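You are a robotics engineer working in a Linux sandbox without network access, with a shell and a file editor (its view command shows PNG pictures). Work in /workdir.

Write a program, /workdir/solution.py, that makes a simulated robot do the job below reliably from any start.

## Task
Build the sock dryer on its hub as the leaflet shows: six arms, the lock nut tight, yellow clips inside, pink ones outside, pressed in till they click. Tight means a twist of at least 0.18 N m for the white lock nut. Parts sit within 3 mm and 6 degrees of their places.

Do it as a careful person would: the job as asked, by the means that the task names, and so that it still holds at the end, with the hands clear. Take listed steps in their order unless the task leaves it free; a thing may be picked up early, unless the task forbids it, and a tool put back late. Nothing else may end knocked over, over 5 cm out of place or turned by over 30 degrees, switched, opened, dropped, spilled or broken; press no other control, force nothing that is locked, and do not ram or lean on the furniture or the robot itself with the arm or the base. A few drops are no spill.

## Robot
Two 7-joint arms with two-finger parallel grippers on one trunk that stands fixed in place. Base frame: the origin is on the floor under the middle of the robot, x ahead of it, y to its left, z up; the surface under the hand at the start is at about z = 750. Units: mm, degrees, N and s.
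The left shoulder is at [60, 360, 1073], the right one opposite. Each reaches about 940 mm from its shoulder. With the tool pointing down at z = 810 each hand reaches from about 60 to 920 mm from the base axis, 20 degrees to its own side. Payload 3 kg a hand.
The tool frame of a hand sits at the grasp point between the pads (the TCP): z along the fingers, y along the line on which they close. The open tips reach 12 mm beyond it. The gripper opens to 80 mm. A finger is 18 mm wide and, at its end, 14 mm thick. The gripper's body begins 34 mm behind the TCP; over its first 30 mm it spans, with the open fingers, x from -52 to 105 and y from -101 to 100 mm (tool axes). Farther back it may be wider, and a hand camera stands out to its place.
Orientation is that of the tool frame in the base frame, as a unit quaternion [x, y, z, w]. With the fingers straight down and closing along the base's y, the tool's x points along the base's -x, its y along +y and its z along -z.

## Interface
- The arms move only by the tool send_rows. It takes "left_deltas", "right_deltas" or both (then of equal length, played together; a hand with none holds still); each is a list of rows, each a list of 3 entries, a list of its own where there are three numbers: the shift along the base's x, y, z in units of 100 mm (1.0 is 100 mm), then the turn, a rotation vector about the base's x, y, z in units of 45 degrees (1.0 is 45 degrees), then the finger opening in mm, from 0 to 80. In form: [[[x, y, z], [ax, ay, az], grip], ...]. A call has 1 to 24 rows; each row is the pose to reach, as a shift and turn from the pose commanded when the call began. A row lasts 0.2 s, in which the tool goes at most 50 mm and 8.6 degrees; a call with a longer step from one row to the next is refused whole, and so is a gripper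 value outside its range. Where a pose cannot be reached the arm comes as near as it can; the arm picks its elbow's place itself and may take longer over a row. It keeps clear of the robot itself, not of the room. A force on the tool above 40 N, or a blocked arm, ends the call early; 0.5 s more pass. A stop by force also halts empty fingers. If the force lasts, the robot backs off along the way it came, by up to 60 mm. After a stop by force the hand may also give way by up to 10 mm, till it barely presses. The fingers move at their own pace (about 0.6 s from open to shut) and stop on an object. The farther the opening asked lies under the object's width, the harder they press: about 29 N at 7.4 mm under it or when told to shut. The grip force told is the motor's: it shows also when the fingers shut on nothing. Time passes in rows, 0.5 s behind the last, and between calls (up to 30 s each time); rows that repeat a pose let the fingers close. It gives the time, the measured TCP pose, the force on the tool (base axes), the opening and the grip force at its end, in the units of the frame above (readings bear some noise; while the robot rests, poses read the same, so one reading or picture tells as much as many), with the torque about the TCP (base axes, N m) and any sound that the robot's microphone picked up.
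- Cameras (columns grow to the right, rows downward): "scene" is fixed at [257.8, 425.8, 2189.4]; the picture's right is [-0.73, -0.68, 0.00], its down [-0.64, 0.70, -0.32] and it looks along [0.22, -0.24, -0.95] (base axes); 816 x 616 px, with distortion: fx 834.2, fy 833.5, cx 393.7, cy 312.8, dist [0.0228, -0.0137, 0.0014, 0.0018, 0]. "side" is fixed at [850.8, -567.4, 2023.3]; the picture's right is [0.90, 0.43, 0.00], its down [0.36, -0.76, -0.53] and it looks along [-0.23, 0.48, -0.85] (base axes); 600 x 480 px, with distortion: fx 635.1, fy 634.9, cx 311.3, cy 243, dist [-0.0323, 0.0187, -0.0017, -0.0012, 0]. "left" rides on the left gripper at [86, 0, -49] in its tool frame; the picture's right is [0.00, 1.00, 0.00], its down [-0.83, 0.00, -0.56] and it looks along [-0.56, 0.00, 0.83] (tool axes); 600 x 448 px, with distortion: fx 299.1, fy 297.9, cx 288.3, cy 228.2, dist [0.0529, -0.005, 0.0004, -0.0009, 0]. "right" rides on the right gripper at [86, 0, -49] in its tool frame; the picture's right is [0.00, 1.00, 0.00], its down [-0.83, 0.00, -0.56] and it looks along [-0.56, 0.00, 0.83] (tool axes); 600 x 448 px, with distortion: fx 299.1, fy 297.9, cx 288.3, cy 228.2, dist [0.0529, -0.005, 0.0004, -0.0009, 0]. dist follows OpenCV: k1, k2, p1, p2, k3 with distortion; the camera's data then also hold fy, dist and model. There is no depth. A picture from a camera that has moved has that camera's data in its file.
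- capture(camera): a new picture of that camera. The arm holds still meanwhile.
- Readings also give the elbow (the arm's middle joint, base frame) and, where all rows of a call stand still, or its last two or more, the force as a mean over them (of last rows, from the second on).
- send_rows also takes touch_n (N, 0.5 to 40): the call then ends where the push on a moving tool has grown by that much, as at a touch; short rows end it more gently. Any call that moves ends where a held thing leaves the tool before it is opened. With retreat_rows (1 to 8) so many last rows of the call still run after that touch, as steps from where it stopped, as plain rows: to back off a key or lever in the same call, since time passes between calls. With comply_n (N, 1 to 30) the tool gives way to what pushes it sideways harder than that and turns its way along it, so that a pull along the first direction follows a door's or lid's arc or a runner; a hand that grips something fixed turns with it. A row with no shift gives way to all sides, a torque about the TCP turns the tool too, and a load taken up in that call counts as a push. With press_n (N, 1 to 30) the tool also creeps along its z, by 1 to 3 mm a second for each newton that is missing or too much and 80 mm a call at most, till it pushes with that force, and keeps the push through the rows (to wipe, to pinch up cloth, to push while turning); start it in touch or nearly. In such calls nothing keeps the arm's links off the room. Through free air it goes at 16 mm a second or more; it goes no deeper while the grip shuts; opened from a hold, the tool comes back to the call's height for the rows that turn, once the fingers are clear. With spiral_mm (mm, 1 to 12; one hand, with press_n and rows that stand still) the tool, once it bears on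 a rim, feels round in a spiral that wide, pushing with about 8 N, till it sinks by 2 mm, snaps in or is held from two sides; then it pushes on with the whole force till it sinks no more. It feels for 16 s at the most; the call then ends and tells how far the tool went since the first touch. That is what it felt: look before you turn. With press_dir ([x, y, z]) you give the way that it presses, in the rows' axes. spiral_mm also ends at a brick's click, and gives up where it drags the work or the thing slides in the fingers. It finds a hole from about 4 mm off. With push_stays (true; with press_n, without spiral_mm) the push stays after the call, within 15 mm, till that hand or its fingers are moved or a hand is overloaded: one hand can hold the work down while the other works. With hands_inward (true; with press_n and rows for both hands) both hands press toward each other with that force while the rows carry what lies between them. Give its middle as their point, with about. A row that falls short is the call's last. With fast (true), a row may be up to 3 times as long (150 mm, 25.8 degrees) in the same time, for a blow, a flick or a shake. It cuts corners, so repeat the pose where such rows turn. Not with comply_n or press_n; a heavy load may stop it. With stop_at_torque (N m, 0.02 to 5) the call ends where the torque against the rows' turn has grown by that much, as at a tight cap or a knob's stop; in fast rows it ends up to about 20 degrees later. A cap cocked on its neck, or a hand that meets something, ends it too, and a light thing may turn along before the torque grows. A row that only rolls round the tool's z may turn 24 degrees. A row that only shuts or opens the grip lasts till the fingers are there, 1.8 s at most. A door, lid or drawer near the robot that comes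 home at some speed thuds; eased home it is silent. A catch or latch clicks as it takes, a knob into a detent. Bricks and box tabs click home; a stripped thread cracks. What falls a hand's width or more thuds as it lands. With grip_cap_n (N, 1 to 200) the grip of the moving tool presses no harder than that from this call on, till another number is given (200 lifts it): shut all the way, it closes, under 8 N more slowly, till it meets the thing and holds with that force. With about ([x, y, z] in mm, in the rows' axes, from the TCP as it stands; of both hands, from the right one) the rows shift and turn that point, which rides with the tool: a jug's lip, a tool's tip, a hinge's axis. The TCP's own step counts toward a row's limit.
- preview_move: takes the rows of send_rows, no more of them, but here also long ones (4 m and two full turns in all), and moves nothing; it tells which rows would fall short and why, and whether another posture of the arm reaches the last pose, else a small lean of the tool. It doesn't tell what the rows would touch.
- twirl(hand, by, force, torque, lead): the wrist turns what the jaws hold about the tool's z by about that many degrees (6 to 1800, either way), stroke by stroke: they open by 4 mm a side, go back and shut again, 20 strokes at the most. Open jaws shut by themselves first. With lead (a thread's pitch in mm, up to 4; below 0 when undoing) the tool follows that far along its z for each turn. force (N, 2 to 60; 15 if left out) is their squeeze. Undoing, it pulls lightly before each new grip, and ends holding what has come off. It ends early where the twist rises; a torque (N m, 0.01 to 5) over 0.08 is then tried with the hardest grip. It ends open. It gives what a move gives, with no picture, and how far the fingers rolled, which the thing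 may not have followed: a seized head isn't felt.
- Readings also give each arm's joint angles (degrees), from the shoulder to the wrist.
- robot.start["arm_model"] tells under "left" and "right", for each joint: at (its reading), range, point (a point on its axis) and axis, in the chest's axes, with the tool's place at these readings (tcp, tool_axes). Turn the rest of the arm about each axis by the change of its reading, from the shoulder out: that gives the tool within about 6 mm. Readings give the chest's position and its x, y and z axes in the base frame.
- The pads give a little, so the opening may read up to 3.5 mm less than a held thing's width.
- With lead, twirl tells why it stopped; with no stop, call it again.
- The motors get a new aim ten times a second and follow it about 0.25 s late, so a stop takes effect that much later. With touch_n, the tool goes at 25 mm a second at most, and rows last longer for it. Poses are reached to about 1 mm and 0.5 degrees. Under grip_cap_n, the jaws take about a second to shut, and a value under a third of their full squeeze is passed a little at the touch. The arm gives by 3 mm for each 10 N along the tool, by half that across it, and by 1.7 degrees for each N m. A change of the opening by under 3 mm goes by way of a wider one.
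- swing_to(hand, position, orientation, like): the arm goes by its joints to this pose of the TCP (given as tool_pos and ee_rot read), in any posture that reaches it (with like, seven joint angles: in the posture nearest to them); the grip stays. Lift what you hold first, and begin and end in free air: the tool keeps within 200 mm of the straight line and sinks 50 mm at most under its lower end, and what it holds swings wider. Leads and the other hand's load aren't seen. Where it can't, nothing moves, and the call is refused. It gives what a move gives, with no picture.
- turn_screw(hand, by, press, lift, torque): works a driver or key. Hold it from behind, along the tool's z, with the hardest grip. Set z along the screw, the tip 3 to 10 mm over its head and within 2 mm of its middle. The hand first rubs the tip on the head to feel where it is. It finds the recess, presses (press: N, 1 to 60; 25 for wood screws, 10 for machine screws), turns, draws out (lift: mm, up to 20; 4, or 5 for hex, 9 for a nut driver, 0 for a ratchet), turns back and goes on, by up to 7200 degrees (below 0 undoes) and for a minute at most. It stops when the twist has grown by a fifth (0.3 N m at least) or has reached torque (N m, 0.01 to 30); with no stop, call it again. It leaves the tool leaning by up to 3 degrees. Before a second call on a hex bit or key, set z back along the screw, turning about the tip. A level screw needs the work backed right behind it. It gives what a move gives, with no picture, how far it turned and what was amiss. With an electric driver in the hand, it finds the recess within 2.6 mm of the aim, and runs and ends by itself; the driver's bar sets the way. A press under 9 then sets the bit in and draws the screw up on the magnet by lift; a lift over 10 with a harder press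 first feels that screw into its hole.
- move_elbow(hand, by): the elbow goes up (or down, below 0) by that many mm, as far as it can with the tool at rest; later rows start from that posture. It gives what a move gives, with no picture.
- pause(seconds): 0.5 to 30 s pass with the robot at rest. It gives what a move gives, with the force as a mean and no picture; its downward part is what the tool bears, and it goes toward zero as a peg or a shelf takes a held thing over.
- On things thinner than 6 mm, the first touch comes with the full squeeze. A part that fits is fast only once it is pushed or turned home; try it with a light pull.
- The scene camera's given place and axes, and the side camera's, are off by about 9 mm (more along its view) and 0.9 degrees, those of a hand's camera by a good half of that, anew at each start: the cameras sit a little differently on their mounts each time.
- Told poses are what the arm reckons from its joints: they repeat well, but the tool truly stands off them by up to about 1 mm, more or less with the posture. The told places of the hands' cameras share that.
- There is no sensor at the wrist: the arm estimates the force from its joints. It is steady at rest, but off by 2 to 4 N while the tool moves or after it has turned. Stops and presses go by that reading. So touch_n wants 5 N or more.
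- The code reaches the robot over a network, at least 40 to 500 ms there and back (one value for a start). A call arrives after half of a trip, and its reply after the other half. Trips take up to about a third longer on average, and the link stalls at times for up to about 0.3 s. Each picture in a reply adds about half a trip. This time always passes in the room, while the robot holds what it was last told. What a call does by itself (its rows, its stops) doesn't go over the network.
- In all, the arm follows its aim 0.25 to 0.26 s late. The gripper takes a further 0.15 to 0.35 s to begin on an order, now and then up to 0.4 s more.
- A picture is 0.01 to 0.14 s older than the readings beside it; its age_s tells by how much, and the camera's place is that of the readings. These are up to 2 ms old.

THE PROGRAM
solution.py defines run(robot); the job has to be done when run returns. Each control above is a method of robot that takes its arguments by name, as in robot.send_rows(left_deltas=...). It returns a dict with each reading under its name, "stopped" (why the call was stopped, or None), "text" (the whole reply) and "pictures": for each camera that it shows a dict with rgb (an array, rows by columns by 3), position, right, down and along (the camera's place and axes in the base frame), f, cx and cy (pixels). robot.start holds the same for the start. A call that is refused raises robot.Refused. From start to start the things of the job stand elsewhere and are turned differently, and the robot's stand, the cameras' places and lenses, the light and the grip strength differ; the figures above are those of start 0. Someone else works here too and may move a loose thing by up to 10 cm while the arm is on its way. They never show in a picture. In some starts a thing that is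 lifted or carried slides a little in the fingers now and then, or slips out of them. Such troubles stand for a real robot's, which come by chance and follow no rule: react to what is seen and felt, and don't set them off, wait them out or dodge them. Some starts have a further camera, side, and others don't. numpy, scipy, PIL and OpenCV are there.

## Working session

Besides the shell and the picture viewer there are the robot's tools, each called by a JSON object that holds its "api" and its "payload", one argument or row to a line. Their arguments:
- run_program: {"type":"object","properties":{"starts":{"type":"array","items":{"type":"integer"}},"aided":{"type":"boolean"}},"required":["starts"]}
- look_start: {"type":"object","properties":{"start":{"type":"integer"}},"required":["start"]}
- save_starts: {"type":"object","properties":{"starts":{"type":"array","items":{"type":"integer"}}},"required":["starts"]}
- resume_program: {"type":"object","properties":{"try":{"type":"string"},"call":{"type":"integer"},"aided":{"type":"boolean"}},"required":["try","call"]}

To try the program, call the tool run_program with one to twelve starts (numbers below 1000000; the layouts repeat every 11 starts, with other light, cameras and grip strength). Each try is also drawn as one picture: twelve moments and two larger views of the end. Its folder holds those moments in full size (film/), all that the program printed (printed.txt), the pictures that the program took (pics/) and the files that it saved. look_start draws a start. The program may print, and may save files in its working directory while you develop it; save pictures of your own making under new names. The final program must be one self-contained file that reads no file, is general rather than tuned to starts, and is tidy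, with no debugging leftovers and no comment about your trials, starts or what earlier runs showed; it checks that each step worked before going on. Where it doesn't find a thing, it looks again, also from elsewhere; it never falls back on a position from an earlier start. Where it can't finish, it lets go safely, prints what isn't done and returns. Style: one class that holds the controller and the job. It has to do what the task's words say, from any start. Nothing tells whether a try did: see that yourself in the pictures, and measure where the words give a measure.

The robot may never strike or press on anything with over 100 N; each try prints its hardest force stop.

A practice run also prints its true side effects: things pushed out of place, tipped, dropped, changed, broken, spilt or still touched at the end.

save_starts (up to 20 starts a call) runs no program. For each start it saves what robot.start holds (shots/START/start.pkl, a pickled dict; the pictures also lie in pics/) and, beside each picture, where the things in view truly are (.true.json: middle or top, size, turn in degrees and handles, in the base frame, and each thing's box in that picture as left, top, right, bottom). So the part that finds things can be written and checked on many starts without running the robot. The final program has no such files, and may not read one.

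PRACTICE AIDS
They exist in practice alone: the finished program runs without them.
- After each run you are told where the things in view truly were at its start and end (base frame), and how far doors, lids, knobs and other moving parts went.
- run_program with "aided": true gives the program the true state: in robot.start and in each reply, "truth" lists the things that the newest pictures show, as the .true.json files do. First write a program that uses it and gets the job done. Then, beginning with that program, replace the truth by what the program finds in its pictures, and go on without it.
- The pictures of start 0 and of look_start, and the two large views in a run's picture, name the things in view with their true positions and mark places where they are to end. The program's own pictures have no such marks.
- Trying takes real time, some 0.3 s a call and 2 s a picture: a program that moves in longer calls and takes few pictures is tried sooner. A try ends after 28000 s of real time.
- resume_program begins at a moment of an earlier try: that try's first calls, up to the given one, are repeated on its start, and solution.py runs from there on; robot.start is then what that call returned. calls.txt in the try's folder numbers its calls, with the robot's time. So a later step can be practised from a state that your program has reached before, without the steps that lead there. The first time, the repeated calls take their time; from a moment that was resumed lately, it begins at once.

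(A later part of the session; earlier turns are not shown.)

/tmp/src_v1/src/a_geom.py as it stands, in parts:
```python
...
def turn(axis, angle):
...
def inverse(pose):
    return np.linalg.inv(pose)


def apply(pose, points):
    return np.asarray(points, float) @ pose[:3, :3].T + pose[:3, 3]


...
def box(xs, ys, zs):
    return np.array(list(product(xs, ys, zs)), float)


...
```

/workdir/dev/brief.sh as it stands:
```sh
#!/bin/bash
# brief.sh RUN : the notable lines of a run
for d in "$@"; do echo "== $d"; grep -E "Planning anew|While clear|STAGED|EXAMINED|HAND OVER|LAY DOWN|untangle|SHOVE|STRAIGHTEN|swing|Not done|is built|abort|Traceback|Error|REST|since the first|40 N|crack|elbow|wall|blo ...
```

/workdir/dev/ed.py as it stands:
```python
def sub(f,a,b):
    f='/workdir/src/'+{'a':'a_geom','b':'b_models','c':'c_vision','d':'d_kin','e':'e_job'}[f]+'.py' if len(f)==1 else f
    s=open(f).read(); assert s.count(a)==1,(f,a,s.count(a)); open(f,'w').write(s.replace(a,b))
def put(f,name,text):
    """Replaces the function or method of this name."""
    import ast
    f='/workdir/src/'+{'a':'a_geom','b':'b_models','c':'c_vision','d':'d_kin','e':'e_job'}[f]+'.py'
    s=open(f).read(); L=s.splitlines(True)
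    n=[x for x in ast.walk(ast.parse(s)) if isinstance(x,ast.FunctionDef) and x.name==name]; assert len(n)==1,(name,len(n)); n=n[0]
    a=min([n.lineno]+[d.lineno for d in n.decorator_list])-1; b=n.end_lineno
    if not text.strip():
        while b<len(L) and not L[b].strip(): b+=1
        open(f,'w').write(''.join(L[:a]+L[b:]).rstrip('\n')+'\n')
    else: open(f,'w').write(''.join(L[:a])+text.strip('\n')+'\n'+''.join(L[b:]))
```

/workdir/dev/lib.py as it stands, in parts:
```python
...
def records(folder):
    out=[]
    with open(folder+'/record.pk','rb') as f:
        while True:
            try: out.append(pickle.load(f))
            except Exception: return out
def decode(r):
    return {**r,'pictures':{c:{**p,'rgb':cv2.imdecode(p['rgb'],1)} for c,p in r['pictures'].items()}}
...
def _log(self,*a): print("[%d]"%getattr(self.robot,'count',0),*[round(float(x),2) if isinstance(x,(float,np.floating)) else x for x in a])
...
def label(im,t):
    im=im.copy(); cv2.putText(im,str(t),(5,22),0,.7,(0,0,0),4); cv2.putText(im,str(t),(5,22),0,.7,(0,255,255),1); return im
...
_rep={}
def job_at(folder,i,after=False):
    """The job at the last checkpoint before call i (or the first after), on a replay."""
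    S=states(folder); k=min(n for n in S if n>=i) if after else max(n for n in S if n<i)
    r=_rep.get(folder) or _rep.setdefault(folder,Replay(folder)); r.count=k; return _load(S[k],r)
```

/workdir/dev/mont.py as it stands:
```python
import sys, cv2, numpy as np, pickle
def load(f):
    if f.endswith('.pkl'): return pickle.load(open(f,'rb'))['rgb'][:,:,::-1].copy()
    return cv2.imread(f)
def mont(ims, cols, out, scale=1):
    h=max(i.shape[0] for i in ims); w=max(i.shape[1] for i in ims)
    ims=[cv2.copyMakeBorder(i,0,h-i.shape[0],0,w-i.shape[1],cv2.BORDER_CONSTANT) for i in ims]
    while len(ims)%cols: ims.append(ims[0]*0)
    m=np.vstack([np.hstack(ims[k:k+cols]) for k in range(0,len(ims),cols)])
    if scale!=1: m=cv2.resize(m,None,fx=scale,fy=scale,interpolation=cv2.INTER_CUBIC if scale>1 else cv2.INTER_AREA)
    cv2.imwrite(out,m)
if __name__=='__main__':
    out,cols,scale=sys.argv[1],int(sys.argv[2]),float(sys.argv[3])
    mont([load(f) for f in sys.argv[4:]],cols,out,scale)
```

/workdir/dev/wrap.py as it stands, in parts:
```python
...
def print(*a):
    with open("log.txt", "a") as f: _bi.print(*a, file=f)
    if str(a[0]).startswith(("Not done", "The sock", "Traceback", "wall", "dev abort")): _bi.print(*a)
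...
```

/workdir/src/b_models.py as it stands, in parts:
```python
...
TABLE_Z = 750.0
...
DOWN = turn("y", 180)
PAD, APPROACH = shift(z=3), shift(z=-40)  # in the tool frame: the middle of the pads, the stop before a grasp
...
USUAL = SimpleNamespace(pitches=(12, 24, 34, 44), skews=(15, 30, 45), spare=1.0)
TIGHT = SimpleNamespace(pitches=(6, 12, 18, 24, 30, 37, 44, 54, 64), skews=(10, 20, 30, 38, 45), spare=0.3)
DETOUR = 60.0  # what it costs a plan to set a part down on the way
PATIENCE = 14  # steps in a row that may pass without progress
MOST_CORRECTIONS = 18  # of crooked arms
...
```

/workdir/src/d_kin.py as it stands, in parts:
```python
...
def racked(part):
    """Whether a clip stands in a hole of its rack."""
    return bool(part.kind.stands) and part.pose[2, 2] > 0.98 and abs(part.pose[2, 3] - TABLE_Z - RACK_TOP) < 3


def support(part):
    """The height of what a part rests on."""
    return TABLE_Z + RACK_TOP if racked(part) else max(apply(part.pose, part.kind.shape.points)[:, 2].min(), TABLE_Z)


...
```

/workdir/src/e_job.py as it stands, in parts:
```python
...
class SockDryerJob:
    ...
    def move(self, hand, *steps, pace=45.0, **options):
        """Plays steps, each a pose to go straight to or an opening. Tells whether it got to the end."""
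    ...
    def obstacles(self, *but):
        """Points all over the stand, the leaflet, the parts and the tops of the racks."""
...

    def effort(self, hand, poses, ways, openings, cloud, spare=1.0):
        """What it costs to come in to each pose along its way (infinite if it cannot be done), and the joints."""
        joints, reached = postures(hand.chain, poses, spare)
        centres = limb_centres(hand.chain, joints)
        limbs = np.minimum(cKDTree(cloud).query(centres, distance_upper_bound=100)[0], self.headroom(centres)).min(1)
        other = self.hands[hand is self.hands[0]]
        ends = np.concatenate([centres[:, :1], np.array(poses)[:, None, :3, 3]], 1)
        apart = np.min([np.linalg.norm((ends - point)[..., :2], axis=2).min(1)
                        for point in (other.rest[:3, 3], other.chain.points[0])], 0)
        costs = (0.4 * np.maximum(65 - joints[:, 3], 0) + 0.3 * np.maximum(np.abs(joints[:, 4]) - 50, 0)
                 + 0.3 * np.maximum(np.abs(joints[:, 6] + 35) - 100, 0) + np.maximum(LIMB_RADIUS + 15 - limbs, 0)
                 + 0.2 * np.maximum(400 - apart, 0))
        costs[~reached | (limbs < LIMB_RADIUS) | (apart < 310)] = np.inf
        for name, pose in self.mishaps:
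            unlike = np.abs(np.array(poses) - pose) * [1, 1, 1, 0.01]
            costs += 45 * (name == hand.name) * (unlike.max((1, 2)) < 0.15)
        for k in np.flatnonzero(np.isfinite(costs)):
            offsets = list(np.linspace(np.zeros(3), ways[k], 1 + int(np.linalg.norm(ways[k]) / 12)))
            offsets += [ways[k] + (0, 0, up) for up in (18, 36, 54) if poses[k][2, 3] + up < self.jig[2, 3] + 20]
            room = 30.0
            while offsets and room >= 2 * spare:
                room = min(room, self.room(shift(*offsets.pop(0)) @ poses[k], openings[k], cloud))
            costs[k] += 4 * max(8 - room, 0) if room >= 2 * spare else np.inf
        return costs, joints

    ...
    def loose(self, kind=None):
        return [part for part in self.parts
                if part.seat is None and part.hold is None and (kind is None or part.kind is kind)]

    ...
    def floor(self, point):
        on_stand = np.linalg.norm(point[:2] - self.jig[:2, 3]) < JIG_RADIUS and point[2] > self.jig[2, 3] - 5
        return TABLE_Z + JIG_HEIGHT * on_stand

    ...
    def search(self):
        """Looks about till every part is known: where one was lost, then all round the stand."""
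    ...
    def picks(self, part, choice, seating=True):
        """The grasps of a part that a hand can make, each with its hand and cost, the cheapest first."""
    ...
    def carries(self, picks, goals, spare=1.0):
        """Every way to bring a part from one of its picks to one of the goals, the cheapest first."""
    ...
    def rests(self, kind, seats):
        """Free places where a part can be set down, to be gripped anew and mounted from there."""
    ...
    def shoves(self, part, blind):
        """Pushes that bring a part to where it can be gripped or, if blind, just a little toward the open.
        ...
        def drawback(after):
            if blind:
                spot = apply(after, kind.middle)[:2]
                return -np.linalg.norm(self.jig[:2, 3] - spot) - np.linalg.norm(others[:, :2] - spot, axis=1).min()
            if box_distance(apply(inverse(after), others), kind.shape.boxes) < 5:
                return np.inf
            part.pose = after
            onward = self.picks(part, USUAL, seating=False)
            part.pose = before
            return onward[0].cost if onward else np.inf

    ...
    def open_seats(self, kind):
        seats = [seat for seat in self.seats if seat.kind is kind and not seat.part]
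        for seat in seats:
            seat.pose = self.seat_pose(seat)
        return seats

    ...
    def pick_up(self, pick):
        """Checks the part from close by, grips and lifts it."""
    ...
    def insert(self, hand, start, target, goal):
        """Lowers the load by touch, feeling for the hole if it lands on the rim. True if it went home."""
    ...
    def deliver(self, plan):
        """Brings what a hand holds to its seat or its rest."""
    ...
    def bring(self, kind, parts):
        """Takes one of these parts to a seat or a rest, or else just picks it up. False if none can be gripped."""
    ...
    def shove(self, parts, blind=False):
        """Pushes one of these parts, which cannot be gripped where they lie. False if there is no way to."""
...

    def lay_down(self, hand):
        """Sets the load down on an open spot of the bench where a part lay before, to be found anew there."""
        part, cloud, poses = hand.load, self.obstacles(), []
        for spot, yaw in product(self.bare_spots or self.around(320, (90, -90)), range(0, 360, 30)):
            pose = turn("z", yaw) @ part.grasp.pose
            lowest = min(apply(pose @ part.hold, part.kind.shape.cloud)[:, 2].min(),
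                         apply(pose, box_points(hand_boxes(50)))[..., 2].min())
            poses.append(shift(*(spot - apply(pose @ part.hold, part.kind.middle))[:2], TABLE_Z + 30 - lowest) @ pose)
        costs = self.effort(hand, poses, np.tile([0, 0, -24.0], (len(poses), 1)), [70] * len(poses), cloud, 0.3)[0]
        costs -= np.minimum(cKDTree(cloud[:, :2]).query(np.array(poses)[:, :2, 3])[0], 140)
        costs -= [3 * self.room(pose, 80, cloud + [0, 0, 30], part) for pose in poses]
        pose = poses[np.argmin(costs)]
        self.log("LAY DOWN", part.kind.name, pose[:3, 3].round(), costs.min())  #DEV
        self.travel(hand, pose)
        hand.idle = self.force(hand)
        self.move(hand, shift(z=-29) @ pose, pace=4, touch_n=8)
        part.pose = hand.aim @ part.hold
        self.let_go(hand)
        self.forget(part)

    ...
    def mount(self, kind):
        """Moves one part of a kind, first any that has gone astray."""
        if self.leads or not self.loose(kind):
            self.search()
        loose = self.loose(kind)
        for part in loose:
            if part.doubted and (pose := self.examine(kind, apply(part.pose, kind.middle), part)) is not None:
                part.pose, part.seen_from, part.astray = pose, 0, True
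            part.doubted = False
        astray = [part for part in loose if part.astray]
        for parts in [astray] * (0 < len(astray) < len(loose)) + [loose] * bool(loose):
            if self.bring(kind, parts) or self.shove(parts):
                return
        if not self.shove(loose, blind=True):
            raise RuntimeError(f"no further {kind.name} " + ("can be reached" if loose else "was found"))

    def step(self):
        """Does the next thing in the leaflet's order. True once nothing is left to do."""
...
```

```bash
cd /workdir; grep -c STAGED runs/022_*/log.txt | tr '\n' ' '; echo; dev/brief.sh runs/022_start33 runs/022_start36 runs/022_start38 runs/022_start41 | grep -v "elbow\|wall\|is built\|STRAIGH\|slipped out" | cut -c1-150 | uniq -c | sed 's/^ *1 //'
```

```text
runs/022_start33/log.txt:6 runs/022_start34/log.txt:4 runs/022_start35/log.txt:4 runs/022_start36/log.txt:4 runs/022_start37/log.txt:4 runs/022_start38/log.txt:2 runs/022_start39/log.txt:5 runs/022_start40/log.txt:4 runs/022_start41/log.txt:4 runs/022_start42/log.txt:4 runs/022_start43/log.txt:0 
== runs/022_start33
Planning anew: the arm is not where it was seen.
[71 188s] EXAMINED arm [545. 559. 758.] [531.58 573.83 749.77   0.01  -0.16 -47.26] score 0.82 0.82
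  ** STAGED DROP arm [836.3, 253.8, 792.4]
[115 310s] EXAMINED arm [839. 192. 758.] [838.92 191.05 749.66  -0.51   0.09 -87.69] score 0.8 0.8
[120 335s]   to REST [610.  -4.] cost 161
  ** STAGED DROP lock nut [845.2, -96.4, 807.0]
[155 432s] EXAMINED lock nut [857. -97. 758.] [857.23 -96.67 749.59  -0.11   0.35  54.9 ] score 0.8 0.8
[159 453s]   to REST [550.  99.] cost 168
  ** STAGED DROP yellow clip [638.3, 59.5, 937.2]
[205 731s] EXAMINED yellow clip [640. 113. 840.] [636.26  68.19 856.5  -83.57  70.29  68.21] score 0.77 0.77
[210 757s] LAY DOWN yellow clip [500. 412. 803.] -220.08
[223 789s] EXAMINED yellow clip [499. 414. 762.] [503.63 388.4  762.16 -69.2  -80.15 -58.76] score 0.76 0.76
[228 814s] HAND OVER yellow clip to right site (0, 0, 38) [0. 1. 0.] lean 12 cost 45 190 [-0.   -0.76 -0.65] [-0.    0.76 -0.65]
  ** STAGED DROP yellow clip [544.9, -173.4, 846.8]
[298 997s] EXAMINED yellow clip [ 545. -173.  793.] [ 545.4  -172.94  765.92   -0.02    0.39  157.95] score 0.77 0.77
  ** STAGED DROP pink clip [688.7, -44.5, 921.5]
[357 1148s] EXAMINED pink clip [694. -20. 840.] [712.72 -37.09 836.04 -91.15  30.29 130.53] score 0.42 0.42
  ** STAGED DROP pink clip [719.2, -105.7, 848.2]
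[428 1323s] EXAMINED pink clip [687.  -5. 840.] [711.24 -41.33 838.05 -34.28 -66.27 -20.92] score 0.49 0.71
[434 1345s] EXAMINED pink clip [ 727. -106.  793.] [ 727.17 -106.05  765.56   -0.15   -0.27  172.76] score 0.76 0.76
Planning anew: a part was not gripped as planned.
Planning anew: the left hand did not get through: out of reach.
[452 1432s] untangle left [  0.3  50.4  40.   69.5 -15.2  81.7  92.4]
Planning anew: the left hand did not get through: out of reach.
[456 1462s] untangle left [ 5.9 47.5 30.9 69.5 -9.  81.  89.3]
Planning anew: the left hand did not get through: out of reach.
[460 1492s] untangle left [  2.4  49.3  36.7  69.4 -13.2  81.7  91.5]
Planning anew: the left hand did not get through: out of reach.
[464 1522s] untangle left [ 3.4 36.4 27.9 84.4 -2.7 75.  81.6]
Planning anew: the left hand did not get through: out of reach.
[468 1551s] untangle left [ 9.4 46.2 25.5 69.7 -5.1 80.8 87.7]
Planning anew: the left hand did not get through: out of reach.
[472 1582s] untangle left [ 7.6 47.2 28.4 69.1 -7.  81.3 88.3]
Planning anew: the left hand did not get through: out of reach.
[476 1612s] untangle left [ 2.3 37.5 29.9 83.2 -4.4 75.9 83. ]
Planning anew: the left hand did not get through: out of reach.
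[480 1642s] untangle left [ 7.3 47.2 28.8 69.1 -7.2 81.5 88.4]
Planning anew: the left hand did not get through: out of reach.
[484 1669s] untangle left [13.5 44.8 18.7 69.9 -0.1 80.5 84.9]
Planning anew: the left hand did not get through: out of reach.
dev abort at 18 mounted
== runs/022_start36
Planning anew: the arm is not where it was seen.
[39 90s] EXAMINED arm [551. 147. 758.] [482.92  96.91 750.1   -0.55   0.11 -33.23] score 0.21 0.29
Planning anew: the arm is not where it was seen.
[106 232s] EXAMINED arm [527.  68. 758.] [526.73  68.37 749.96   0.23   0.06 146.76] score 0.86 0.86
Planning anew: the fingers met something on their way in.
  ** STAGED DROP yellow clip [554.9, -338.6, 847.0]
[215 646s] EXAMINED yellow clip [ 553. -339.  793.] [ 553.51 -338.91  765.55    0.02    0.08    9.68] score 0.68 0.68
  ** STAGED DROP yellow clip [542.7, -306.2, 922.4]
[252 727s] EXAMINED yellow clip [ 561. -301.  762.] [ 532.29 -319.09  778.48  -28.22   96.1    23.88] score 0.84 0.84
[256 746s] HAND OVER yellow clip to left site (0, 0, 38) [0. 1. 0.] lean 12 cost 46 184 [ 0.    0.69 -0.72] [ 0.   -0.69 -0.72]
  ** STAGED DROP pink clip [672.9, -423.8, 847.6]
[297 840s] EXAMINED pink clip [ 625. -435.  762.] [ 646.43 -429.02  772.56  141.22   17.64  -96.54] score 0.76 0.76
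[301 864s] LAY DOWN pink clip [554. 238. 795.] -210.87
[315 896s] EXAMINED pink clip [550. 249. 762.] [544.27 275.74 762.76  86.87 -67.69  74.16] score 0.67 0.67
[319 918s] HAND OVER pink clip to right site (0, 0, 38) [0. 1. 0.] lean 12 cost 46 179 [-0.25 -0.69 -0.68] [-0.25  0.69 -0.68]
  ** STAGED DROP pink clip [778.7, -193.9, 922.0]
[390 1065s] EXAMINED pink clip [ 880. -158.  762.] [ 857.71 -158.6   756.23  -76.98   57.07  -55.02] score 0.71 0.71
Planning anew: no further pink clip can be reached.
dev abort at 23 mounted
== runs/022_start38
Planning anew: the lock nut is not where it was seen.
[104 219s] EXAMINED lock nut [782.  15. 758.] [ 783.1    14.68  750.02    0.33    0.31 -122.07] score 0.76 0.76
[108 237s]   to REST [560.   4.] cost 149
  ** STAGED DROP yellow clip [543.6, -158.8, 922.6]
[163 526s] EXAMINED yellow clip [ 551. -139.  840.] [ 538.05 -174.62  849.73    3.39  125.2   125.36] score 0.69 0.69
[167 541s] HAND OVER yellow clip to right site (0, 0, 38) [1. 0. 0.] lean 12 cost 44 190 [-0.41 -0.85 -0.33] [ 0.21  0.47 -0.86]
  ** STAGED DROP yellow clip [579.1, -265.2, 922.9]
[199 606s] EXAMINED yellow clip [ 590. -273.  762.] [ 584.72 -294.54  756.28   18.82  117.39  116.24] score 0.77 0.77
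Planning anew: no further yellow clip can be reached.
dev abort at 12 mounted
== runs/022_start41
Planning anew: the arm is not where it was seen.
[44 103s] EXAMINED arm [853. 156. 758.] [853.75 157.13 750.05  -0.19  -0.52  95.54] score 0.89 0.89
[105 254s]   to REST [660.   4.] cost 263
Planning anew: the arm sits in the fingers otherwise than planned.
[108 264s]   to REST [ 600. -100.] cost 103
[136 340s]   to REST [ 600. -100.] cost 147
  ** STAGED DROP yellow clip [601.2, -436.3, 848.0]
[202 663s] EXAMINED yellow clip [ 646. -397.  762.] [ 621.9  -420.7   778.3   -29.89   95.92   25.49] score 0.76 0.76
[207 685s] HAND OVER yellow clip to left site (0, 0, 43) [1. 0. 0.] lean 44 cost 110 251 [-0.3   0.75 -0.59] [-0.3  -0.75 -0.59]
Planning anew: the yellow clip sits in the fingers otherwise than planned.
[210 693s] LAY DOWN yellow clip [530. 185. 795.] -216.25
[225 726s] EXAMINED yellow clip [514. 188. 762.] [490.4  193.51 762.08   9.04  98.78  -7.55] score 0.7 0.7
[230 751s] HAND OVER yellow clip to right site (0, 0, 38) [0. 1. 0.] lean 12 cost 48 172 [-0.26 -0.55 -0.79] [ 0.26  0.55 -0.79]
  ** STAGED DROP yellow clip [617.8, -222.7, 923.6]
[260 813s] EXAMINED yellow clip [ 608. -253.  762.] [ 607.51 -277.13  756.27    6.19  124.33  122.31] score 0.71 0.71
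[266 837s] LAY DOWN yellow clip [523. 187. 799.] -222.25
[281 875s] EXAMINED yellow clip [519. 185. 762.] [491.65 190.07 755.72  70.72  66.99  65.96] score 0.7 0.7
  ** STAGED DROP pink clip [831.8, -88.5, 921.7]
[344 1007s] EXAMINED pink clip [ 844. -138.  840.] [ 855.68 -160.01  840.67  -54.6   -87.45  -45.55] score 0.7 0.7
  ** STAGED DROP pink clip [837.8, -165.7, 902.8]
[380 1120s] EXAMINED pink clip [ 819. -247.  762.] [ 823.8  -268.51  756.49   12.36 -122.27 -121.72] score 0.72 0.72
[395 1180s] LAY DOWN pink clip [524. 187. 798.] -224.19
[425 1245s] EXAMINED pink clip [509. 189. 762.] [488.35 194.08 755.7   74.82  59.65  58.29] score 0.73 0.73
Planning anew: a part was not gripped as planned.
Planning anew: the pink clip is not where it was seen.
[478 1363s] SHOVE pink clip right [ 856. -160.  841.  -55.  -87.  -46.] -> [ 845. -197.  841.  -64.  -83.  -54.] [848. -90. 851.  14. -12.   1.] -121 
[490 1410s] EXAMINED pink clip [ 849. -155.  840.] [ 858.98 -167.02  840.57 -112.94   42.42   97.32] score 0.76 0.76
[521 1467s] EXAMINED pink clip [824. 480. 762.] [850.63 483.03 752.53 -37.32 -53.24  47.76] score 0.0 0.03
Planning anew: the fingers met something on their way in.
Planning anew: a part was not gripped as planned.
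dev abort at 19 mounted
```

```bash
cd /workdir && grep -n -A22 "434 1345s. EXAM" runs/022_start33/log.txt | cut -c1-250 | cut -d- -f2-; grep "PICK" runs/022_start33/log.txt | tail -9 | cut -c1-150; echo; grep -A12 "425 1245s. EXAM" runs/022_start41/log.txt | cut -c1-200;  grep -A40 "478 1363s. SHOVE" runs/022_start41/log.txt | grep -v "look\|elbow" | cut -c1-170 | head -24; sed -n 76,134p src/e_job.py | grep -v "#DEV"
```

```text
106.  793.] [ 727.17 -106.05  765.56   -0.15   -0.27  172.76] score 0.76 0.76
[434 1345s] PICK pink clip right [ 727. -106.  766.   -0.   -0.  173.] site (0, 0, 38) [1. 0. 0.] lean 34 twist 0 cost 55
[436 1355s]    again pink clip [ 727. -106.  766.   -0.   -0.  173.] score 0.53 view 1.0 col 0.71 d 131 moved [0.04 0.33]
[436 1355s]   hover [-0.03 -0.02  0.02 -0.19 -0.   -0.28] d 130.93 known True
[437 1359s]   grip 12.6 23.1 [ 0.9  0.3 -2.5] [-0.65  0.66 -0.22  0.22  0.38  0.08]
[438 1361s]   to seat [667. 236.] cost 64
[440 1367s]   load [-0.05  0.24 -0.02  0.82  0.51 -0.41] score 0.59 merit 0.56 0.6
[440 1367s]   seen arm [-0.34  0.16 -0.    0.71] score 0.79 view 0.76 col 0.96
    [441] send_rows:  | heard: snap
[441 1371s]   insert [0.33 0.45 0.27] F [ 0.3 -3.2  4.1] snap
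[444 1375s]   seen pink clip [ 0.26 -1.08  0.   -0.16] score 0.52 view 1.0 col 0.78
[444 1375s] PICK pink clip right [711. -41. 838. -34. -66. -21.] site (0, 0, 22.5) [ 0.  0. -1.] lean 20 twist 10 cost 116
[446 1396s]   hover [-0.29  0.17 -0.01 -0.02 -0.02  0.08] d 136.86 known True
[447 1401s]   grip 53.4 22.7 [ 1.4 -0.1  2.9] [-0.2  -0.41 -1.55  0.01  0.06  0.3 ]
Planning anew: a part was not gripped as planned.
[449 1404s] PICK pink clip left [711. -41. 838. -34. -66. -21.] site (0, 0, 22.5) [ 0.  0. -1.] lean 20 twist 10 cost 136
    [451] send_rows:  | left hand out of reach, approached as far as the arm can: row 19 (row 19: the arm is stretched; short by 15.0 mm and 0.0 degrees)
Planning anew: the left hand did not get through: out of reach.
[452 1432s] PICK pink clip left [711. -41. 838. -34. -66. -21.] site (0, 0, 22.5) [ 0.  0. -1.] lean 20 twist 10 cost 128
[452 1432s] untangle left [  0.3  50.4  40.   69.5 -15.2  81.7  92.4]
[454 1455s]   now [-24.1 -58.8  -0.7 141.7  -0.5  97.  -24.5] [ 269.76  459.57 1229.69]
    [455] send_rows:  | left hand out of reach, approached as far as the arm can: row 19 (row 19: the arm is stretched; short by 14.0 mm and 0.0 degrees)
Planning anew: the left hand did not get through: out of reach.
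[452 1432s] PICK pink clip left [711. -41. 838. -34. -66. -21.] site (0, 0, 22.5) [ 0.  0. -1.] lean 20 twist 10 cost 128
[456 1462s] PICK pink clip left [711. -41. 838. -34. -66. -21.] site (0, 0, 22.5) [ 0.  0. -1.] lean 20 twist 10 cost 128
[460 1492s] PICK pink clip left [711. -41. 838. -34. -66. -21.] site (0, 0, 22.5) [ 0.  0. -1.] lean 20 twist 10 cost 128
[464 1522s] PICK pink clip left [711. -41. 838. -34. -66. -21.] site (0, 0, 22.5) [ 0.  0. -1.] lean 20 twist 10 cost 128
[468 1551s] PICK pink clip left [711. -41. 838. -34. -66. -21.] site (0, 0, 22.5) [ 0.  0. -1.] lean 20 twist 10 cost 128
[472 1582s] PICK pink clip left [711. -41. 838. -34. -66. -21.] site (0, 0, 22.5) [ 0.  0. -1.] lean 20 twist 10 cost 128
[476 1612s] PICK pink clip left [711. -41. 838. -34. -66. -21.] site (0, 0, 22.5) [ 0.  0. -1.] lean 20 twist 10 cost 128
[480 1642s] PICK pink clip left [711. -41. 838. -34. -66. -21.] site (0, 0, 22.5) [ 0.  0. -1.] lean 20 twist 10 cost 128
[484 1669s] PICK pink clip left [711. -41. 838. -34. -66. -21.] site (0, 0, 22.5) [ 0.  0. -1.] lean 20 twist 10 cost 128

[425 1245s] EXAMINED pink clip [509. 189. 762.] [488.35 194.08 755.7   74.82  59.65  58.29] score 0.73 0.73
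[425 1245s] PICK pink clip left [488. 194. 756.  75.  60.  58.] site (0, 0, 38) [1. 0. 0.] lean 44 twist 0 cost 78
[428 1259s]   hover [-0.08  0.29 -0.08  0.07 -0.   -0.07] d 133.61 known True
    [429] send_rows:  | heard: thud
[429 1263s]   grip 0.0 32.1 [-0.7  0.1  0.2] [ 0.18  0.06 -0.8  -0.12 -0.09 -0.22]
    [430] send_rows:  | heard: thud
Planning anew: a part was not gripped as planned.
[431 1266s] PICK pink clip left [489. 194. 756.  75.  60.  58.] site (0, 0, 38) [1. 0. 0.] lean 44 twist 0 cost 115
[433 1270s]    again pink clip [489. 194. 756.  75.  60.  58.] score 0.0 view 1.0 col 0.0 d 134 moved [0. 0.]
[433 1270s]   hover [ 0.  0. -0.  0. -0. -0.] d 133.61 known False
Planning anew: the pink clip is not where it was seen.
[435 1273s] look [515. 188. 750.] [0, 0, 0, 1]
[437 1278s] look [ 475. -214.  750.] [0, 0, 0, 1]
[478 1363s] SHOVE pink clip right [ 856. -160.  841.  -55.  -87.  -46.] -> [ 845. -197.  841.  -64.  -83.  -54.] [848. -90. 851.  14. -12.   1.] -121 4
[480 1389s]   hover [-0.71  0.07  0.17  0.01 -0.01  0.04] d 125.52 known True
[490 1410s] EXAMINED pink clip [ 849. -155.  840.] [ 858.98 -167.02  840.57 -112.94   42.42   97.32] score 0.76 0.76
[521 1467s] EXAMINED pink clip [824. 480. 762.] [850.63 483.03 752.53 -37.32 -53.24  47.76] score 0.0 0.03
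[528 1486s] PICK pink clip right [ 859. -167.  841. -113.   42.   97.] site (0, 0, 30) [0. 1. 0.] lean 6 twist 45 cost 120
[530 1496s]   hover [ 0.  0.  0. -0. -0. -0.] d 0 known True
    [531] send_rows: stopped in row 9 (right hand): the force on the tool changed by as much as was asked | 
Planning anew: the fingers met something on their way in.
[533 1502s] PICK pink clip right [ 859. -167.  841. -113.   42.   97.] site (0, 0, 30) [0. 1. 0.] lean 6 twist 45 cost 165
[535 1509s]   hover [ 0.  0.  0. -0. -0. -0.] d 0 known True
    [536] send_rows: stopped in row 8 (right hand): the force on the tool changed by as much as was asked | 
Planning anew: the fingers met something on their way in.
[537 1513s] PICK pink clip right [ 859. -167.  841. -113.   42.   97.] site (0, 0, 30) [0. 1. 0.] lean 6 twist 45 cost 210
[539 1519s]   hover [ 0.  0.  0. -0. -0. -0.] d 0 known True
    [540] send_rows: stopped in row 8 (right hand): the force on the tool changed by as much as was asked | 
Planning anew: the fingers met something on their way in.
[541 1523s] PICK pink clip right [ 859. -167.  841. -113.   42.   97.] site (0, 0, 30) [0. 1. 0.] lean 6 twist 45 cost 255
[543 1529s]   hover [ 0.  0.  0. -0. -0. -0.] d 0 known True
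    [544] send_rows: stopped in row 8 (right hand): the force on the tool changed by as much as was asked | 
Planning anew: the fingers met something on their way in.
[545 1533s] PICK pink clip right [ 859. -167.  841. -113.   42.   97.] site (0, 0, 30) [0. 1. 0.] lean 6 twist 45 cost 300
[547 1540s]   hover [ 0.  0.  0. -0. -0. -0.] d 0 known True
[548 1548s]   grip 31.9 40.7 [ 3.6 -3.1  1.7] [-1.96 -4.11 -1.41 -0.1  -0.6   1.07]
Planning anew: a part was not gripped as planned.
    def take_stock(self, hand):
        """Takes the hand as it now stands for the start of the next rows."""
        hand.aim = self.tool(hand)
        squeezing = self.reading[hand.name + "_finger_force"] > 5
        hand.grip = 0.0 if squeezing else float(np.clip(self.opening(hand), 0, 80))

    def travel(self, hand, target, grip=None):
        """Goes to a pose by the lowest way that is clear, the other hand out of the way unless it holds a part."""
        if target is not hand.rest:
            self.park(*(other for other in self.hands if other is not hand and not other.load))
        nearby = np.all(np.array(gap(hand.aim, target)) < (60, 30))
        if self.tangled(hand) and not nearby:
            self.untangle(hand)
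        hand.parked, hand.grip = False, hand.grip if grip is None else float(grip)
        goal = self.joints(hand) if nearby else postures(hand.chain, [target], 0)[0][0]
        cloud, width = self.obstacles(), max(hand.grip, self.opening(hand))
        for height in np.arange(min(hand.aim[2, 3], target[2, 3], FREE_Z), FREE_Z + 20, 15):
            start, end = (shift(z=max(height - pose[2, 3], 0)) @ pose for pose in (hand.aim, target))
            path = route(hand.chain, start, end, self.joints(hand), goal)
            if self.leaflet is None or all(self.room(pose, width, cloud, hand.load) > 16 for pose in path):
                break
        path = [hand.aim] + path[int(height <= hand.aim[2, 3]):] + [target]
        arrived = self.move(hand, *path[1:])
        self.check_load(hand)
        if not arrived and max(gap(hand.aim, target)) > 3:
            reason = self.reading["stopped"] or "out of reach"
            self.mishaps.append((hand.name, target))
            passed = path[:max(1, np.argmin([sum(gap(hand.aim, pose)) for pose in path]))]
            self.move(hand, *passed[:-4:-1])
            hand.stuck = reason == "out of reach"
            raise RuntimeError(f"the {hand.name} hand did not get through: {reason}")
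        self.raise_elbow(hand)

    def tangled(self, hand):
        """Whether the arm has got stuck, or its elbow or wrist has flipped out of the posture that plans take."""
        joints = self.joints(hand)
        return hand.stuck or abs(joints[2]) > 100 or abs(joints[4]) > 150 or joints[5] < 0

    def untangle(self, hand):
        """Goes straight up, and from there by the joints to the rest pose."""
        self.move(hand, within_reach(hand.chain, shift(z=max(FREE_Z + 60 - hand.aim[2, 3], 0)) @ hand.aim))
        hand.stuck = False
        if hand.aim[2, 3] > FREE_Z - 40:
            with suppress(RuntimeError):
                self.call("swing_to", hand=hand.name, position=(hand.rest[:3, 3] - hand.offset).tolist(),
                          orientation=Rotation.from_matrix(hand.rest[:3, :3]).as_quat().tolist(),
                          like=postures(hand.chain, [hand.rest], 0)[0][0].tolist())
            self.take_stock(hand)

    def raise_elbow(self, hand):
        """Undoes the sideways drift of the elbow, which the plans take to be up."""
        joints = np.vstack([postures(hand.chain, [hand.aim], 0)[0], self.joints(hand)])
        best, elbow = forward(hand.chain, joints)[2][:, 3]
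        if np.linalg.norm(best - elbow) > 120 and best[2] > elbow[2] + 30 and not self.tangled(hand):
            self.call("move_elbow", hand=hand.name, by=float(best[2] - elbow[2]))
```

```bash
cd /workdir && cat > dev/t27.py <<'EOF'
import glob,re,collections
C=collections.defaultdict(lambda:[0,0,[]])
for f in sorted(glob.glob('runs/0[012]*/log.txt')):
    if int(f[5:8])<9: continue
    L=open(f).read().splitlines()
    for i,l in enumerate(L):
        m=re.search(r'PICK \w+ clip \w+ \[(.*?)\] site (\(.*?\)) \[(.*?)\] lean (\d+) twist (\d+)',l)
        if not m: continue
        v=[float(x) for x in m.group(1).split()]
        if abs(v[3])<5 and abs(v[4])<5: continue
        res='ok'
        for x in L[i+1:i+12]:
            if 'Planning anew' in x: res=x[15:40]; break
            if re.search('to seat|to REST|HAND OVER|LAY DOWN|STAGED',x): break
        if 'did not get' in res or 'is not' in res: continue
        k=(m.group(2),m.group(3).replace(' ',''),'lean>35' if int(m.group(4))>35 else '','twist' if int(m.group(5)) else ''); C[k][0]+=1
        if res!='ok': C[k][1]+=1; C[k][2].append(f[5:16].replace('_start','/')+res[:12])
for k in sorted(C): print(k,C[k][:2],sorted(set(C[k][2])))
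EOF
python3 dev/t27.py; python3 - <<'EOF'
import cv2,glob,numpy as np
ims=[]
for r,n in (('33','446'),('36',None),('38',None),('41','530')):
    fs=sorted(f for f in glob.glob(f'/workdir/runs/022_start{r}/pics/*.png'))
    exec(open('/workdir/dev/lib.py').read()) if not ims else None
    R=records(f'/workdir/runs/022_start{r}'); caps=[i for i,x in enumerate(R) if x[0]=='capture']
    i={'33':[c for c in caps if c<=428][-4],'36':caps[-4],'38':caps[-4],'41':[c for c in caps if c<=490][-4]}[r]
    ims.append(label(list(decode(R[i][2])['pictures'].values())[0]['rgb'][:,:,::-1],f'{r}:{i}'))
cv2.imwrite('/workdir/v/a.png',np.vstack([np.hstack(ims[:2]),np.hstack(ims[2:])]))
EOF
```

```text
('(0, 0, 14)', '0.1.0.', '', '') [8, 0] []
('(0, 0, 14)', '0.1.0.', '', 'twist') [3, 0] []
('(0, 0, 22.5)', '0.0.-1.', '', '') [2, 0] []
('(0, 0, 22.5)', '0.0.-1.', '', 'twist') [1, 1] ['022/33a part was n']
('(0, 0, 30)', '0.1.0.', '', 'twist') [14, 10] ['022/41a part was n', '022/41the fingers ']
('(0, 0, 35)', '1.0.0.', '', '') [1, 0] []
('(0, 0, 35)', '1.0.0.', '', 'twist') [3, 0] []
('(0, 0, 38)', '0.1.0.', '', '') [5, 2] ['012/4/the fingers ', '012/4/the right ha']
('(0, 0, 38)', '0.1.0.', 'lean>35', 'twist') [1, 0] []
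('(0, 0, 38)', '1.0.0.', '', '') [2, 0] []
('(0, 0, 38)', '1.0.0.', 'lean>35', '') [2, 1] ['022/41a part was n']
('(0, 0, 43)', '1.0.0.', '', '') [1, 0] []
('(0, 0, 43)', '1.0.0.', 'lean>35', '') [3, 0] []
('(0, 0, 8)', '1.0.0.', '', '') [9, 0] []
('(0, 0, 8)', '1.0.0.', '', 'twist') [1, 0] []
('(0, 0, 8)', '1.0.0.', 'lean>35', '') [2, 0] []
```

View /workdir/v/a.png

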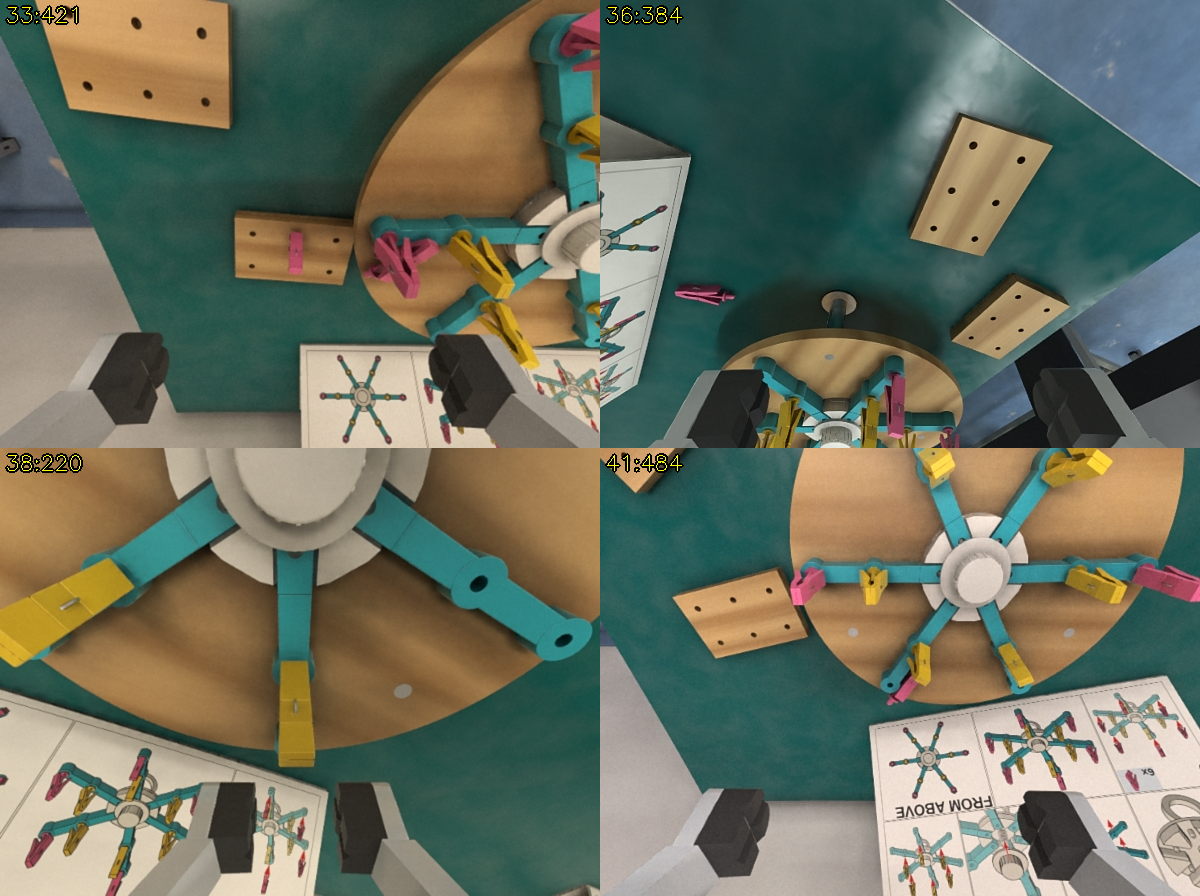

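```bash
cd /workdir && cat > dev/t28.py <<'EOF'
exec(open('/workdir/dev/lib.py').read())
L=list(product(range(0,360,15),(-54,-44,-34,-24,-12,0,12,24,36),(-28,-14,0,14,28)))
leans=np.array([turn('z',y)@DOWN@turn("y",p)@turn('x',r) for y,p,r in L])
tips=box((-9,9),(-14,14),[12])@leans[:,:3,:3].transpose(0,2,1); low=np.array([t[t[:,2]<t[:,2].min()+.5].mean(0) for t in tips])
for r,c in (('33',360),('33',445),('36',10**6),('38',10**6),('41',346),('41',529)):
    job=job_at(f'runs/022_start{r}',c); _rep.clear()
    for p in [p for p in job.loose() if p.astray and not racked(p)]:
        out=[]
        for clear in (0,1) if r=='38' else (0,):
            if clear:
                for q in job.loose():
                    if racked(q) and np.linalg.norm(q.pose[:2,3]-p.pose[:2,3])<100: job.rack_holes.append(q.pose); job.parts=[x for x in job.parts if x is not q]
                out.append(('cleared picks',len(job.picks(p,TIGHT,False)),'shove',any(np.isfinite(o[0]) for o in job.shoves(p,False))))
            cloud=job.obstacles(p); pts=apply(p.pose,p.kind.shape.cloud)
            for z in (8,28,48):
                top=apply(p.pose,(0,0,z)); top[2]=pts[np.linalg.norm((pts-top)[:,:2],axis=1)<9,2].max(); T=leans.copy(); T[:,:3,3]=top-low
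                ok=np.any([np.isfinite(job.effort(h,T,-30*T[:,:3,2],np.zeros(len(T)),cloud,.3)[0]) for h in job.hands],0)
                out.append((int(ok.sum()),[L[k] for k in np.flatnonzero(ok)[:2]]))
        print(r,c,apply(p.pose,p.kind.middle).round(),apply(inverse(job.leaflet),apply(p.pose,p.kind.middle)).round()[:2],out,flush=True)
EOF
python3 dev/t28.py; grep -n "def shove(" -A18 src/e_job.py | cut -d- -f2- | grep -v "#DEV"; grep -n "def see_loose" -A12 src/e_job.py | cut -d- -f2- | grep -v "#DEV"; grep -n "mishaps" src/e_job.py | cut -c1-120
```

```text
33 445 [691. -25. 845.] [-248. -131.] [(198, [(0, -12, -28), (0, -12, -14)]), (54, [(0, -12, 0), (0, 24, -14)]), (55, [(60, 0, -28), (60, 0, -14)])]
36 1000000 [ 883. -150.  756.] [-48. -38.] [(0, []), (0, []), (0, [])]
38 1000000 [ 593. -269.  756.] [-292. -134.] [(0, []), (0, []), (0, []), ('cleared picks', 17, 'shove', False), (55, [(0, -24, -28), (0, -12, -28)]), (22, [(75, -24, 14), (90, -34, -14)]), (0, [])]
1006:    def shove(self, parts, blind=False):
        """Pushes one of these parts, which cannot be gripped where they lie. False if there is no way to."""
        options = [(*option, part) for part in parts if not racked(part)
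                   for option in self.shoves(part, blind) if np.isfinite(option[0])]
        if not options:
            return False
        _, hand, start, end, after, part = min(options, key=lambda option: option[0])
        self.travel(hand, start @ APPROACH, 0)
        self.set_fingers(hand, 0)
        moved = self.see_loose(hand, part, start) @ inverse(start)
        if self.move(hand, moved @ start, moved @ end, pace=5, touch_n=10):
            part.pose = after
        self.mishaps.append((hand.name, start))
        back = shift(*4 * unit((start - end)[:3, 3])) @ hand.aim
        self.move(hand, back, back @ APPROACH, pace=15)
        self.forget(part)
        return True

706:    def see_loose(self, hand, part, planned):
        """Checks a loose part from close by; returns a tool pose planned for it, moved along with it."""
        kind, before = part.kind, part.pose
        self.notice(self.snap(hand), part)
        part.pose = min((part.pose @ turn("z", yaw) for yaw in kind.alike), key=lambda pose: gap(pose, before)[1])
        if kind is KINDS["nut"]:
            part.pose[:3, :3] = before[:3, :3]
        pose = part.pose @ inverse(before) @ planned
        if not any(other is part for other in self.parts) or np.any(np.array(gap(pose, planned)) > (6, 10)):
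            raise RuntimeError(f"the {kind.name} is not where it was seen")
        return pose

13:        self.hands, self.parts, self.leads, self.mishaps = [], [], [], []
102:            self.mishaps.append((hand.name, target))
196:        for name, pose in self.mishaps:
470:        self.mishaps.append((hand.name, pose))
800:            self.mishaps.append((hand.name, pose))
812:            self.mishaps.append((hand.name, pose))
873:        self.mishaps.append((hand.name, target))
1019:        self.mishaps.append((hand.name, start))
```

```bash
cd /workdir && cat > /tmp/e.py <<'EOF'
import sys; sys.path.insert(0,'/workdir/dev')
from ed import *
sub('e','''        for name, pose in self.mishaps:
            unlike = np.abs(np.array(poses) - pose) * [1, 1, 1, 0.01]
            costs += 45 * (name == hand.name) * (unlike.max((1, 2)) < 0.15)
''','''        failures = self.failures(hand, np.array(poses))
        costs += np.where(failures < 3, 45 * failures, np.inf)
''')
sub('e','''    def effort(self, hand, poses, ways''','''    def failures(self, hand, poses):
        """How often the hand has failed at or near each of these poses, or at the stop before it."""
        counts, stages = np.zeros(len(poses)), np.array([poses, poses @ APPROACH])
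        for name, pose in self.mishaps:
            unlike = np.abs(stages - pose) * [1, 1, 1, 0.01]
            counts += (name == hand.name) * (unlike.max((2, 3)).min(0) < 0.15)
        return counts

    def effort(self, hand, poses, ways''')
sub('e','''        for parts in [astray] * (0 < len(astray) < len(loose)) + [loose] * bool(loose):
            if self.bring(kind, parts) or self.shove(parts):
                return
        if not self.shove(loose, blind=True):
            raise RuntimeError(f"no further {kind.name} " + ("can be reached" if loose else "was found"))
''','''        on_stand = [part for part in astray if self.floor(part.pose[:3, 3]) > TABLE_Z]
        for parts in [astray] * (0 < len(astray) < len(loose)) + [loose] * bool(loose):
            if self.bring(kind, parts) or self.shove(parts) or self.shove(on_stand, blind=True):
                return
        if not (any(self.make_way(part) for part in astray) or self.shove(loose, blind=True)):
            self.mishaps.clear()
            raise RuntimeError(f"no further {kind.name} " + ("can be reached" if loose else "was found"))
''')
sub('e','''    def lay_down(self, hand):''','''    def make_way(self, part):
        """Moves a clip that stands close to a part to a free hole farther off. False if there is none to move."""
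        def distance(thing):
            return np.linalg.norm(thing.pose[:2, 3] - apply(part.pose, part.kind.middle)[:2])

        for clip in sorted((other for other in self.loose() if racked(other) and other is not part), key=distance):
            if distance(clip) < 100:
                holes = [hole for hole in self.rests(clip.kind, self.open_seats(clip.kind)) if distance(hole) > 110]
                if plans := self.carries(self.picks(clip, USUAL)[:30], holes):
                    plan = min(plans, key=lambda plan: plan.cost - distance(plan.goal))
                    self.pick_up(plan.pick)
                    self.deliver(plan)
                    return True
        return False

    def lay_down(self, hand):''')
sub('b','PATIENCE = 14 ','PATIENCE = 20 ')
EOF
python3 /tmp/e.py; grep -n "^def site" -A8 src/b_models.py | cut -d- -f2-; sed -n 452,474p src/e_job.py | tail -5; grep -n "def look(" -A21 src/e_job.py | cut -d- -f2- | grep -v "#DEV"; for r in 33 38 41; do cut -d' ' -f1 runs/022_start$r/states.txt | uniq | awk '$1>190' | tr '\n' ' '; echo; done
```

```text
88:def site(point, yaw, width, cost=0, tilt=0, slack=16, skew=0, play=0, rolls=(), over=2.5, seats=True):
    """A place to grip a part, the fingers closing along yaw and tilt from slack more than its width.

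    The hand may come in askew by up to skew, or rolled; shutting it then turns the part, all but the play.
    The fingertips stay over what the part lies on. seats tells whether it can be mounted from this grip."""
    return SimpleNamespace(point=point, axis=(turn("z", yaw) @ turn("y", tilt))[:3, 0], width=width, cost=cost,
                           slack=slack, skew=skew, play=play, rolls=rolls, over=over, seats=seats)


            return 300 * sum(screens) + 2 * sum(alike) + 0.3 * np.linalg.norm(eye - point)

        views = [(cost + drawback(hand, pose), hand, pose) for hand, distance in product(self.hands, distances)
                 if hand.calibrated for cost, _, pose in self.views(hand, point, distance)]
        if not views:
459:    def look(self, point, distances=(340,), earlier=()):
        """A picture of a point from a side not yet tried, with nothing large in the way; or None."""
        out = point[:2] - self.jig[:2, 3]
        by_stand = point - np.r_[unit(out) * max(np.linalg.norm(out) - JIG_RADIUS - 8, 0), -8]

        def drawback(hand, pose):
            eye = (pose @ hand.camera)[:3, 3]
            screens = [blocked(shape, apply(inverse(frame), eye), apply(inverse(frame), [end]), reach)[0]
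                       for shape, frame, end, reach in ((STAND, self.jig, point if earlier else by_stand, 1.0),
                                                        (LEAFLET, self.leaflet, point, 0.8))]
            alike = [max(55 - angle_between(eye - point, shot.pose[:3, 3] - point), 0) for shot in earlier]
            return 300 * sum(screens) + 2 * sum(alike) + 0.3 * np.linalg.norm(eye - point)

        views = [(cost + drawback(hand, pose), hand, pose) for hand, distance in product(self.hands, distances)
                 if hand.calibrated for cost, _, pose in self.views(hand, point, distance)]
        if not views:
            return None
        _, hand, pose = min(views, key=lambda view: view[0])
        self.mishaps.append((hand.name, pose))
        self.travel(hand, pose, 80)
        return self.snap(hand)

196 210 214 228 245 258 269 282 288 308 319 321 331 341 348 402 412 419 444 449 452 456 460 464 468 472 476 480 484 488 
210 220 231 
193 207 210 215 230 245 252 266 272 292 303 313 323 325 332 354 364 371 390 395 401 431 433 478 482 533 537 541 545 550 555 560 565 570 575 
```

```bash
cd /workdir && grep -h "PICK \(pink\|yellow\).*\[1. 0. 0.\]" runs/01[3569]_*/log.txt runs/022_*/log.txt | grep " 766\. " | sed 's/.*lean //; s/ .*//' | sort -n | uniq -c | tr '\n' ';'; cat > /tmp/e.py <<'EOF'
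import sys; sys.path.insert(0,'/workdir/dev')
from ed import *
sub('e','''                spot = apply(after, kind.middle)[:2]
                return -np.linalg.norm(self.jig[:2, 3] - spot) - np.linalg.norm(others[:, :2] - spot, axis=1).min()
''','''                spot = apply(after, kind.middle)
                offsets = np.vstack([self.jig[:3, 3], others[others[:, 2] > support(part) + 2]]) - spot
                distances = np.linalg.norm(offsets[:, :2], axis=1)
                return 100 * (self.floor(spot) < support(part) - 40) - distances[0] - distances.min()
''')
EOF
python3 /tmp/e.py; cat > dev/t26.py <<'EOF'
exec(open('/workdir/dev/lib.py').read())
for a in sys.argv[1:]:
    r,c=a.split(':'); job=job_at('runs/'+r,int(c)+1); t=time.process_time(); _rep.clear()
    job.log=lambda *a:_log(job,*a) if str(a[0]).isupper() else None
    try: job.step()
    except (End,RuntimeError) as e: print(e)
    print(a,round(time.process_time()-t),flush=True)
EOF
python3 dev/t26.py 022_start33:348 022_start38:231 2>&1 | cut -c1-200 & python3 dev/t26.py 022_start41:332 022_start41:545 2>&1 | cut -c1-200 > /tmp/o; wait; cat /tmp/o
```

```text
     39 0;     11 12;      3 24;      1 34;[357] EXAMINED pink clip [694. -20. 840.] [712.72 -37.09 836.04 -91.15  30.29 130.53] score 0.42 0.42
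[392] PICK pink clip right [ 724. -152.  766.   -0.   -0.    2.] site (0, 0, 38) [0. 1. 0.] lean 12 twist 0 cost 19
022_start33:348 12
[231] PICK pink clip right [ 607. -316.  766.    0.   -0.    7.] site (0, 0, 38) [1. 0. 0.] lean 0 twist 0 cost 28
end of record
022_start38:231 14
[344] EXAMINED pink clip [ 844. -138.  840.] [ 855.68 -160.01  840.67  -54.6   -87.45  -45.55] score 0.7 0.7
[344] SHOVE pink clip right [ 856. -160.  841.  -55.  -87.  -46.] -> [ 845. -197.  841.  -64.  -83.  -54.] [848. -90. 851.  14. -12.   1.] -121 4
diverged at 346: send_rows vs capture
022_start41:332 22
no further pink clip can be reached
022_start41:545 25
```

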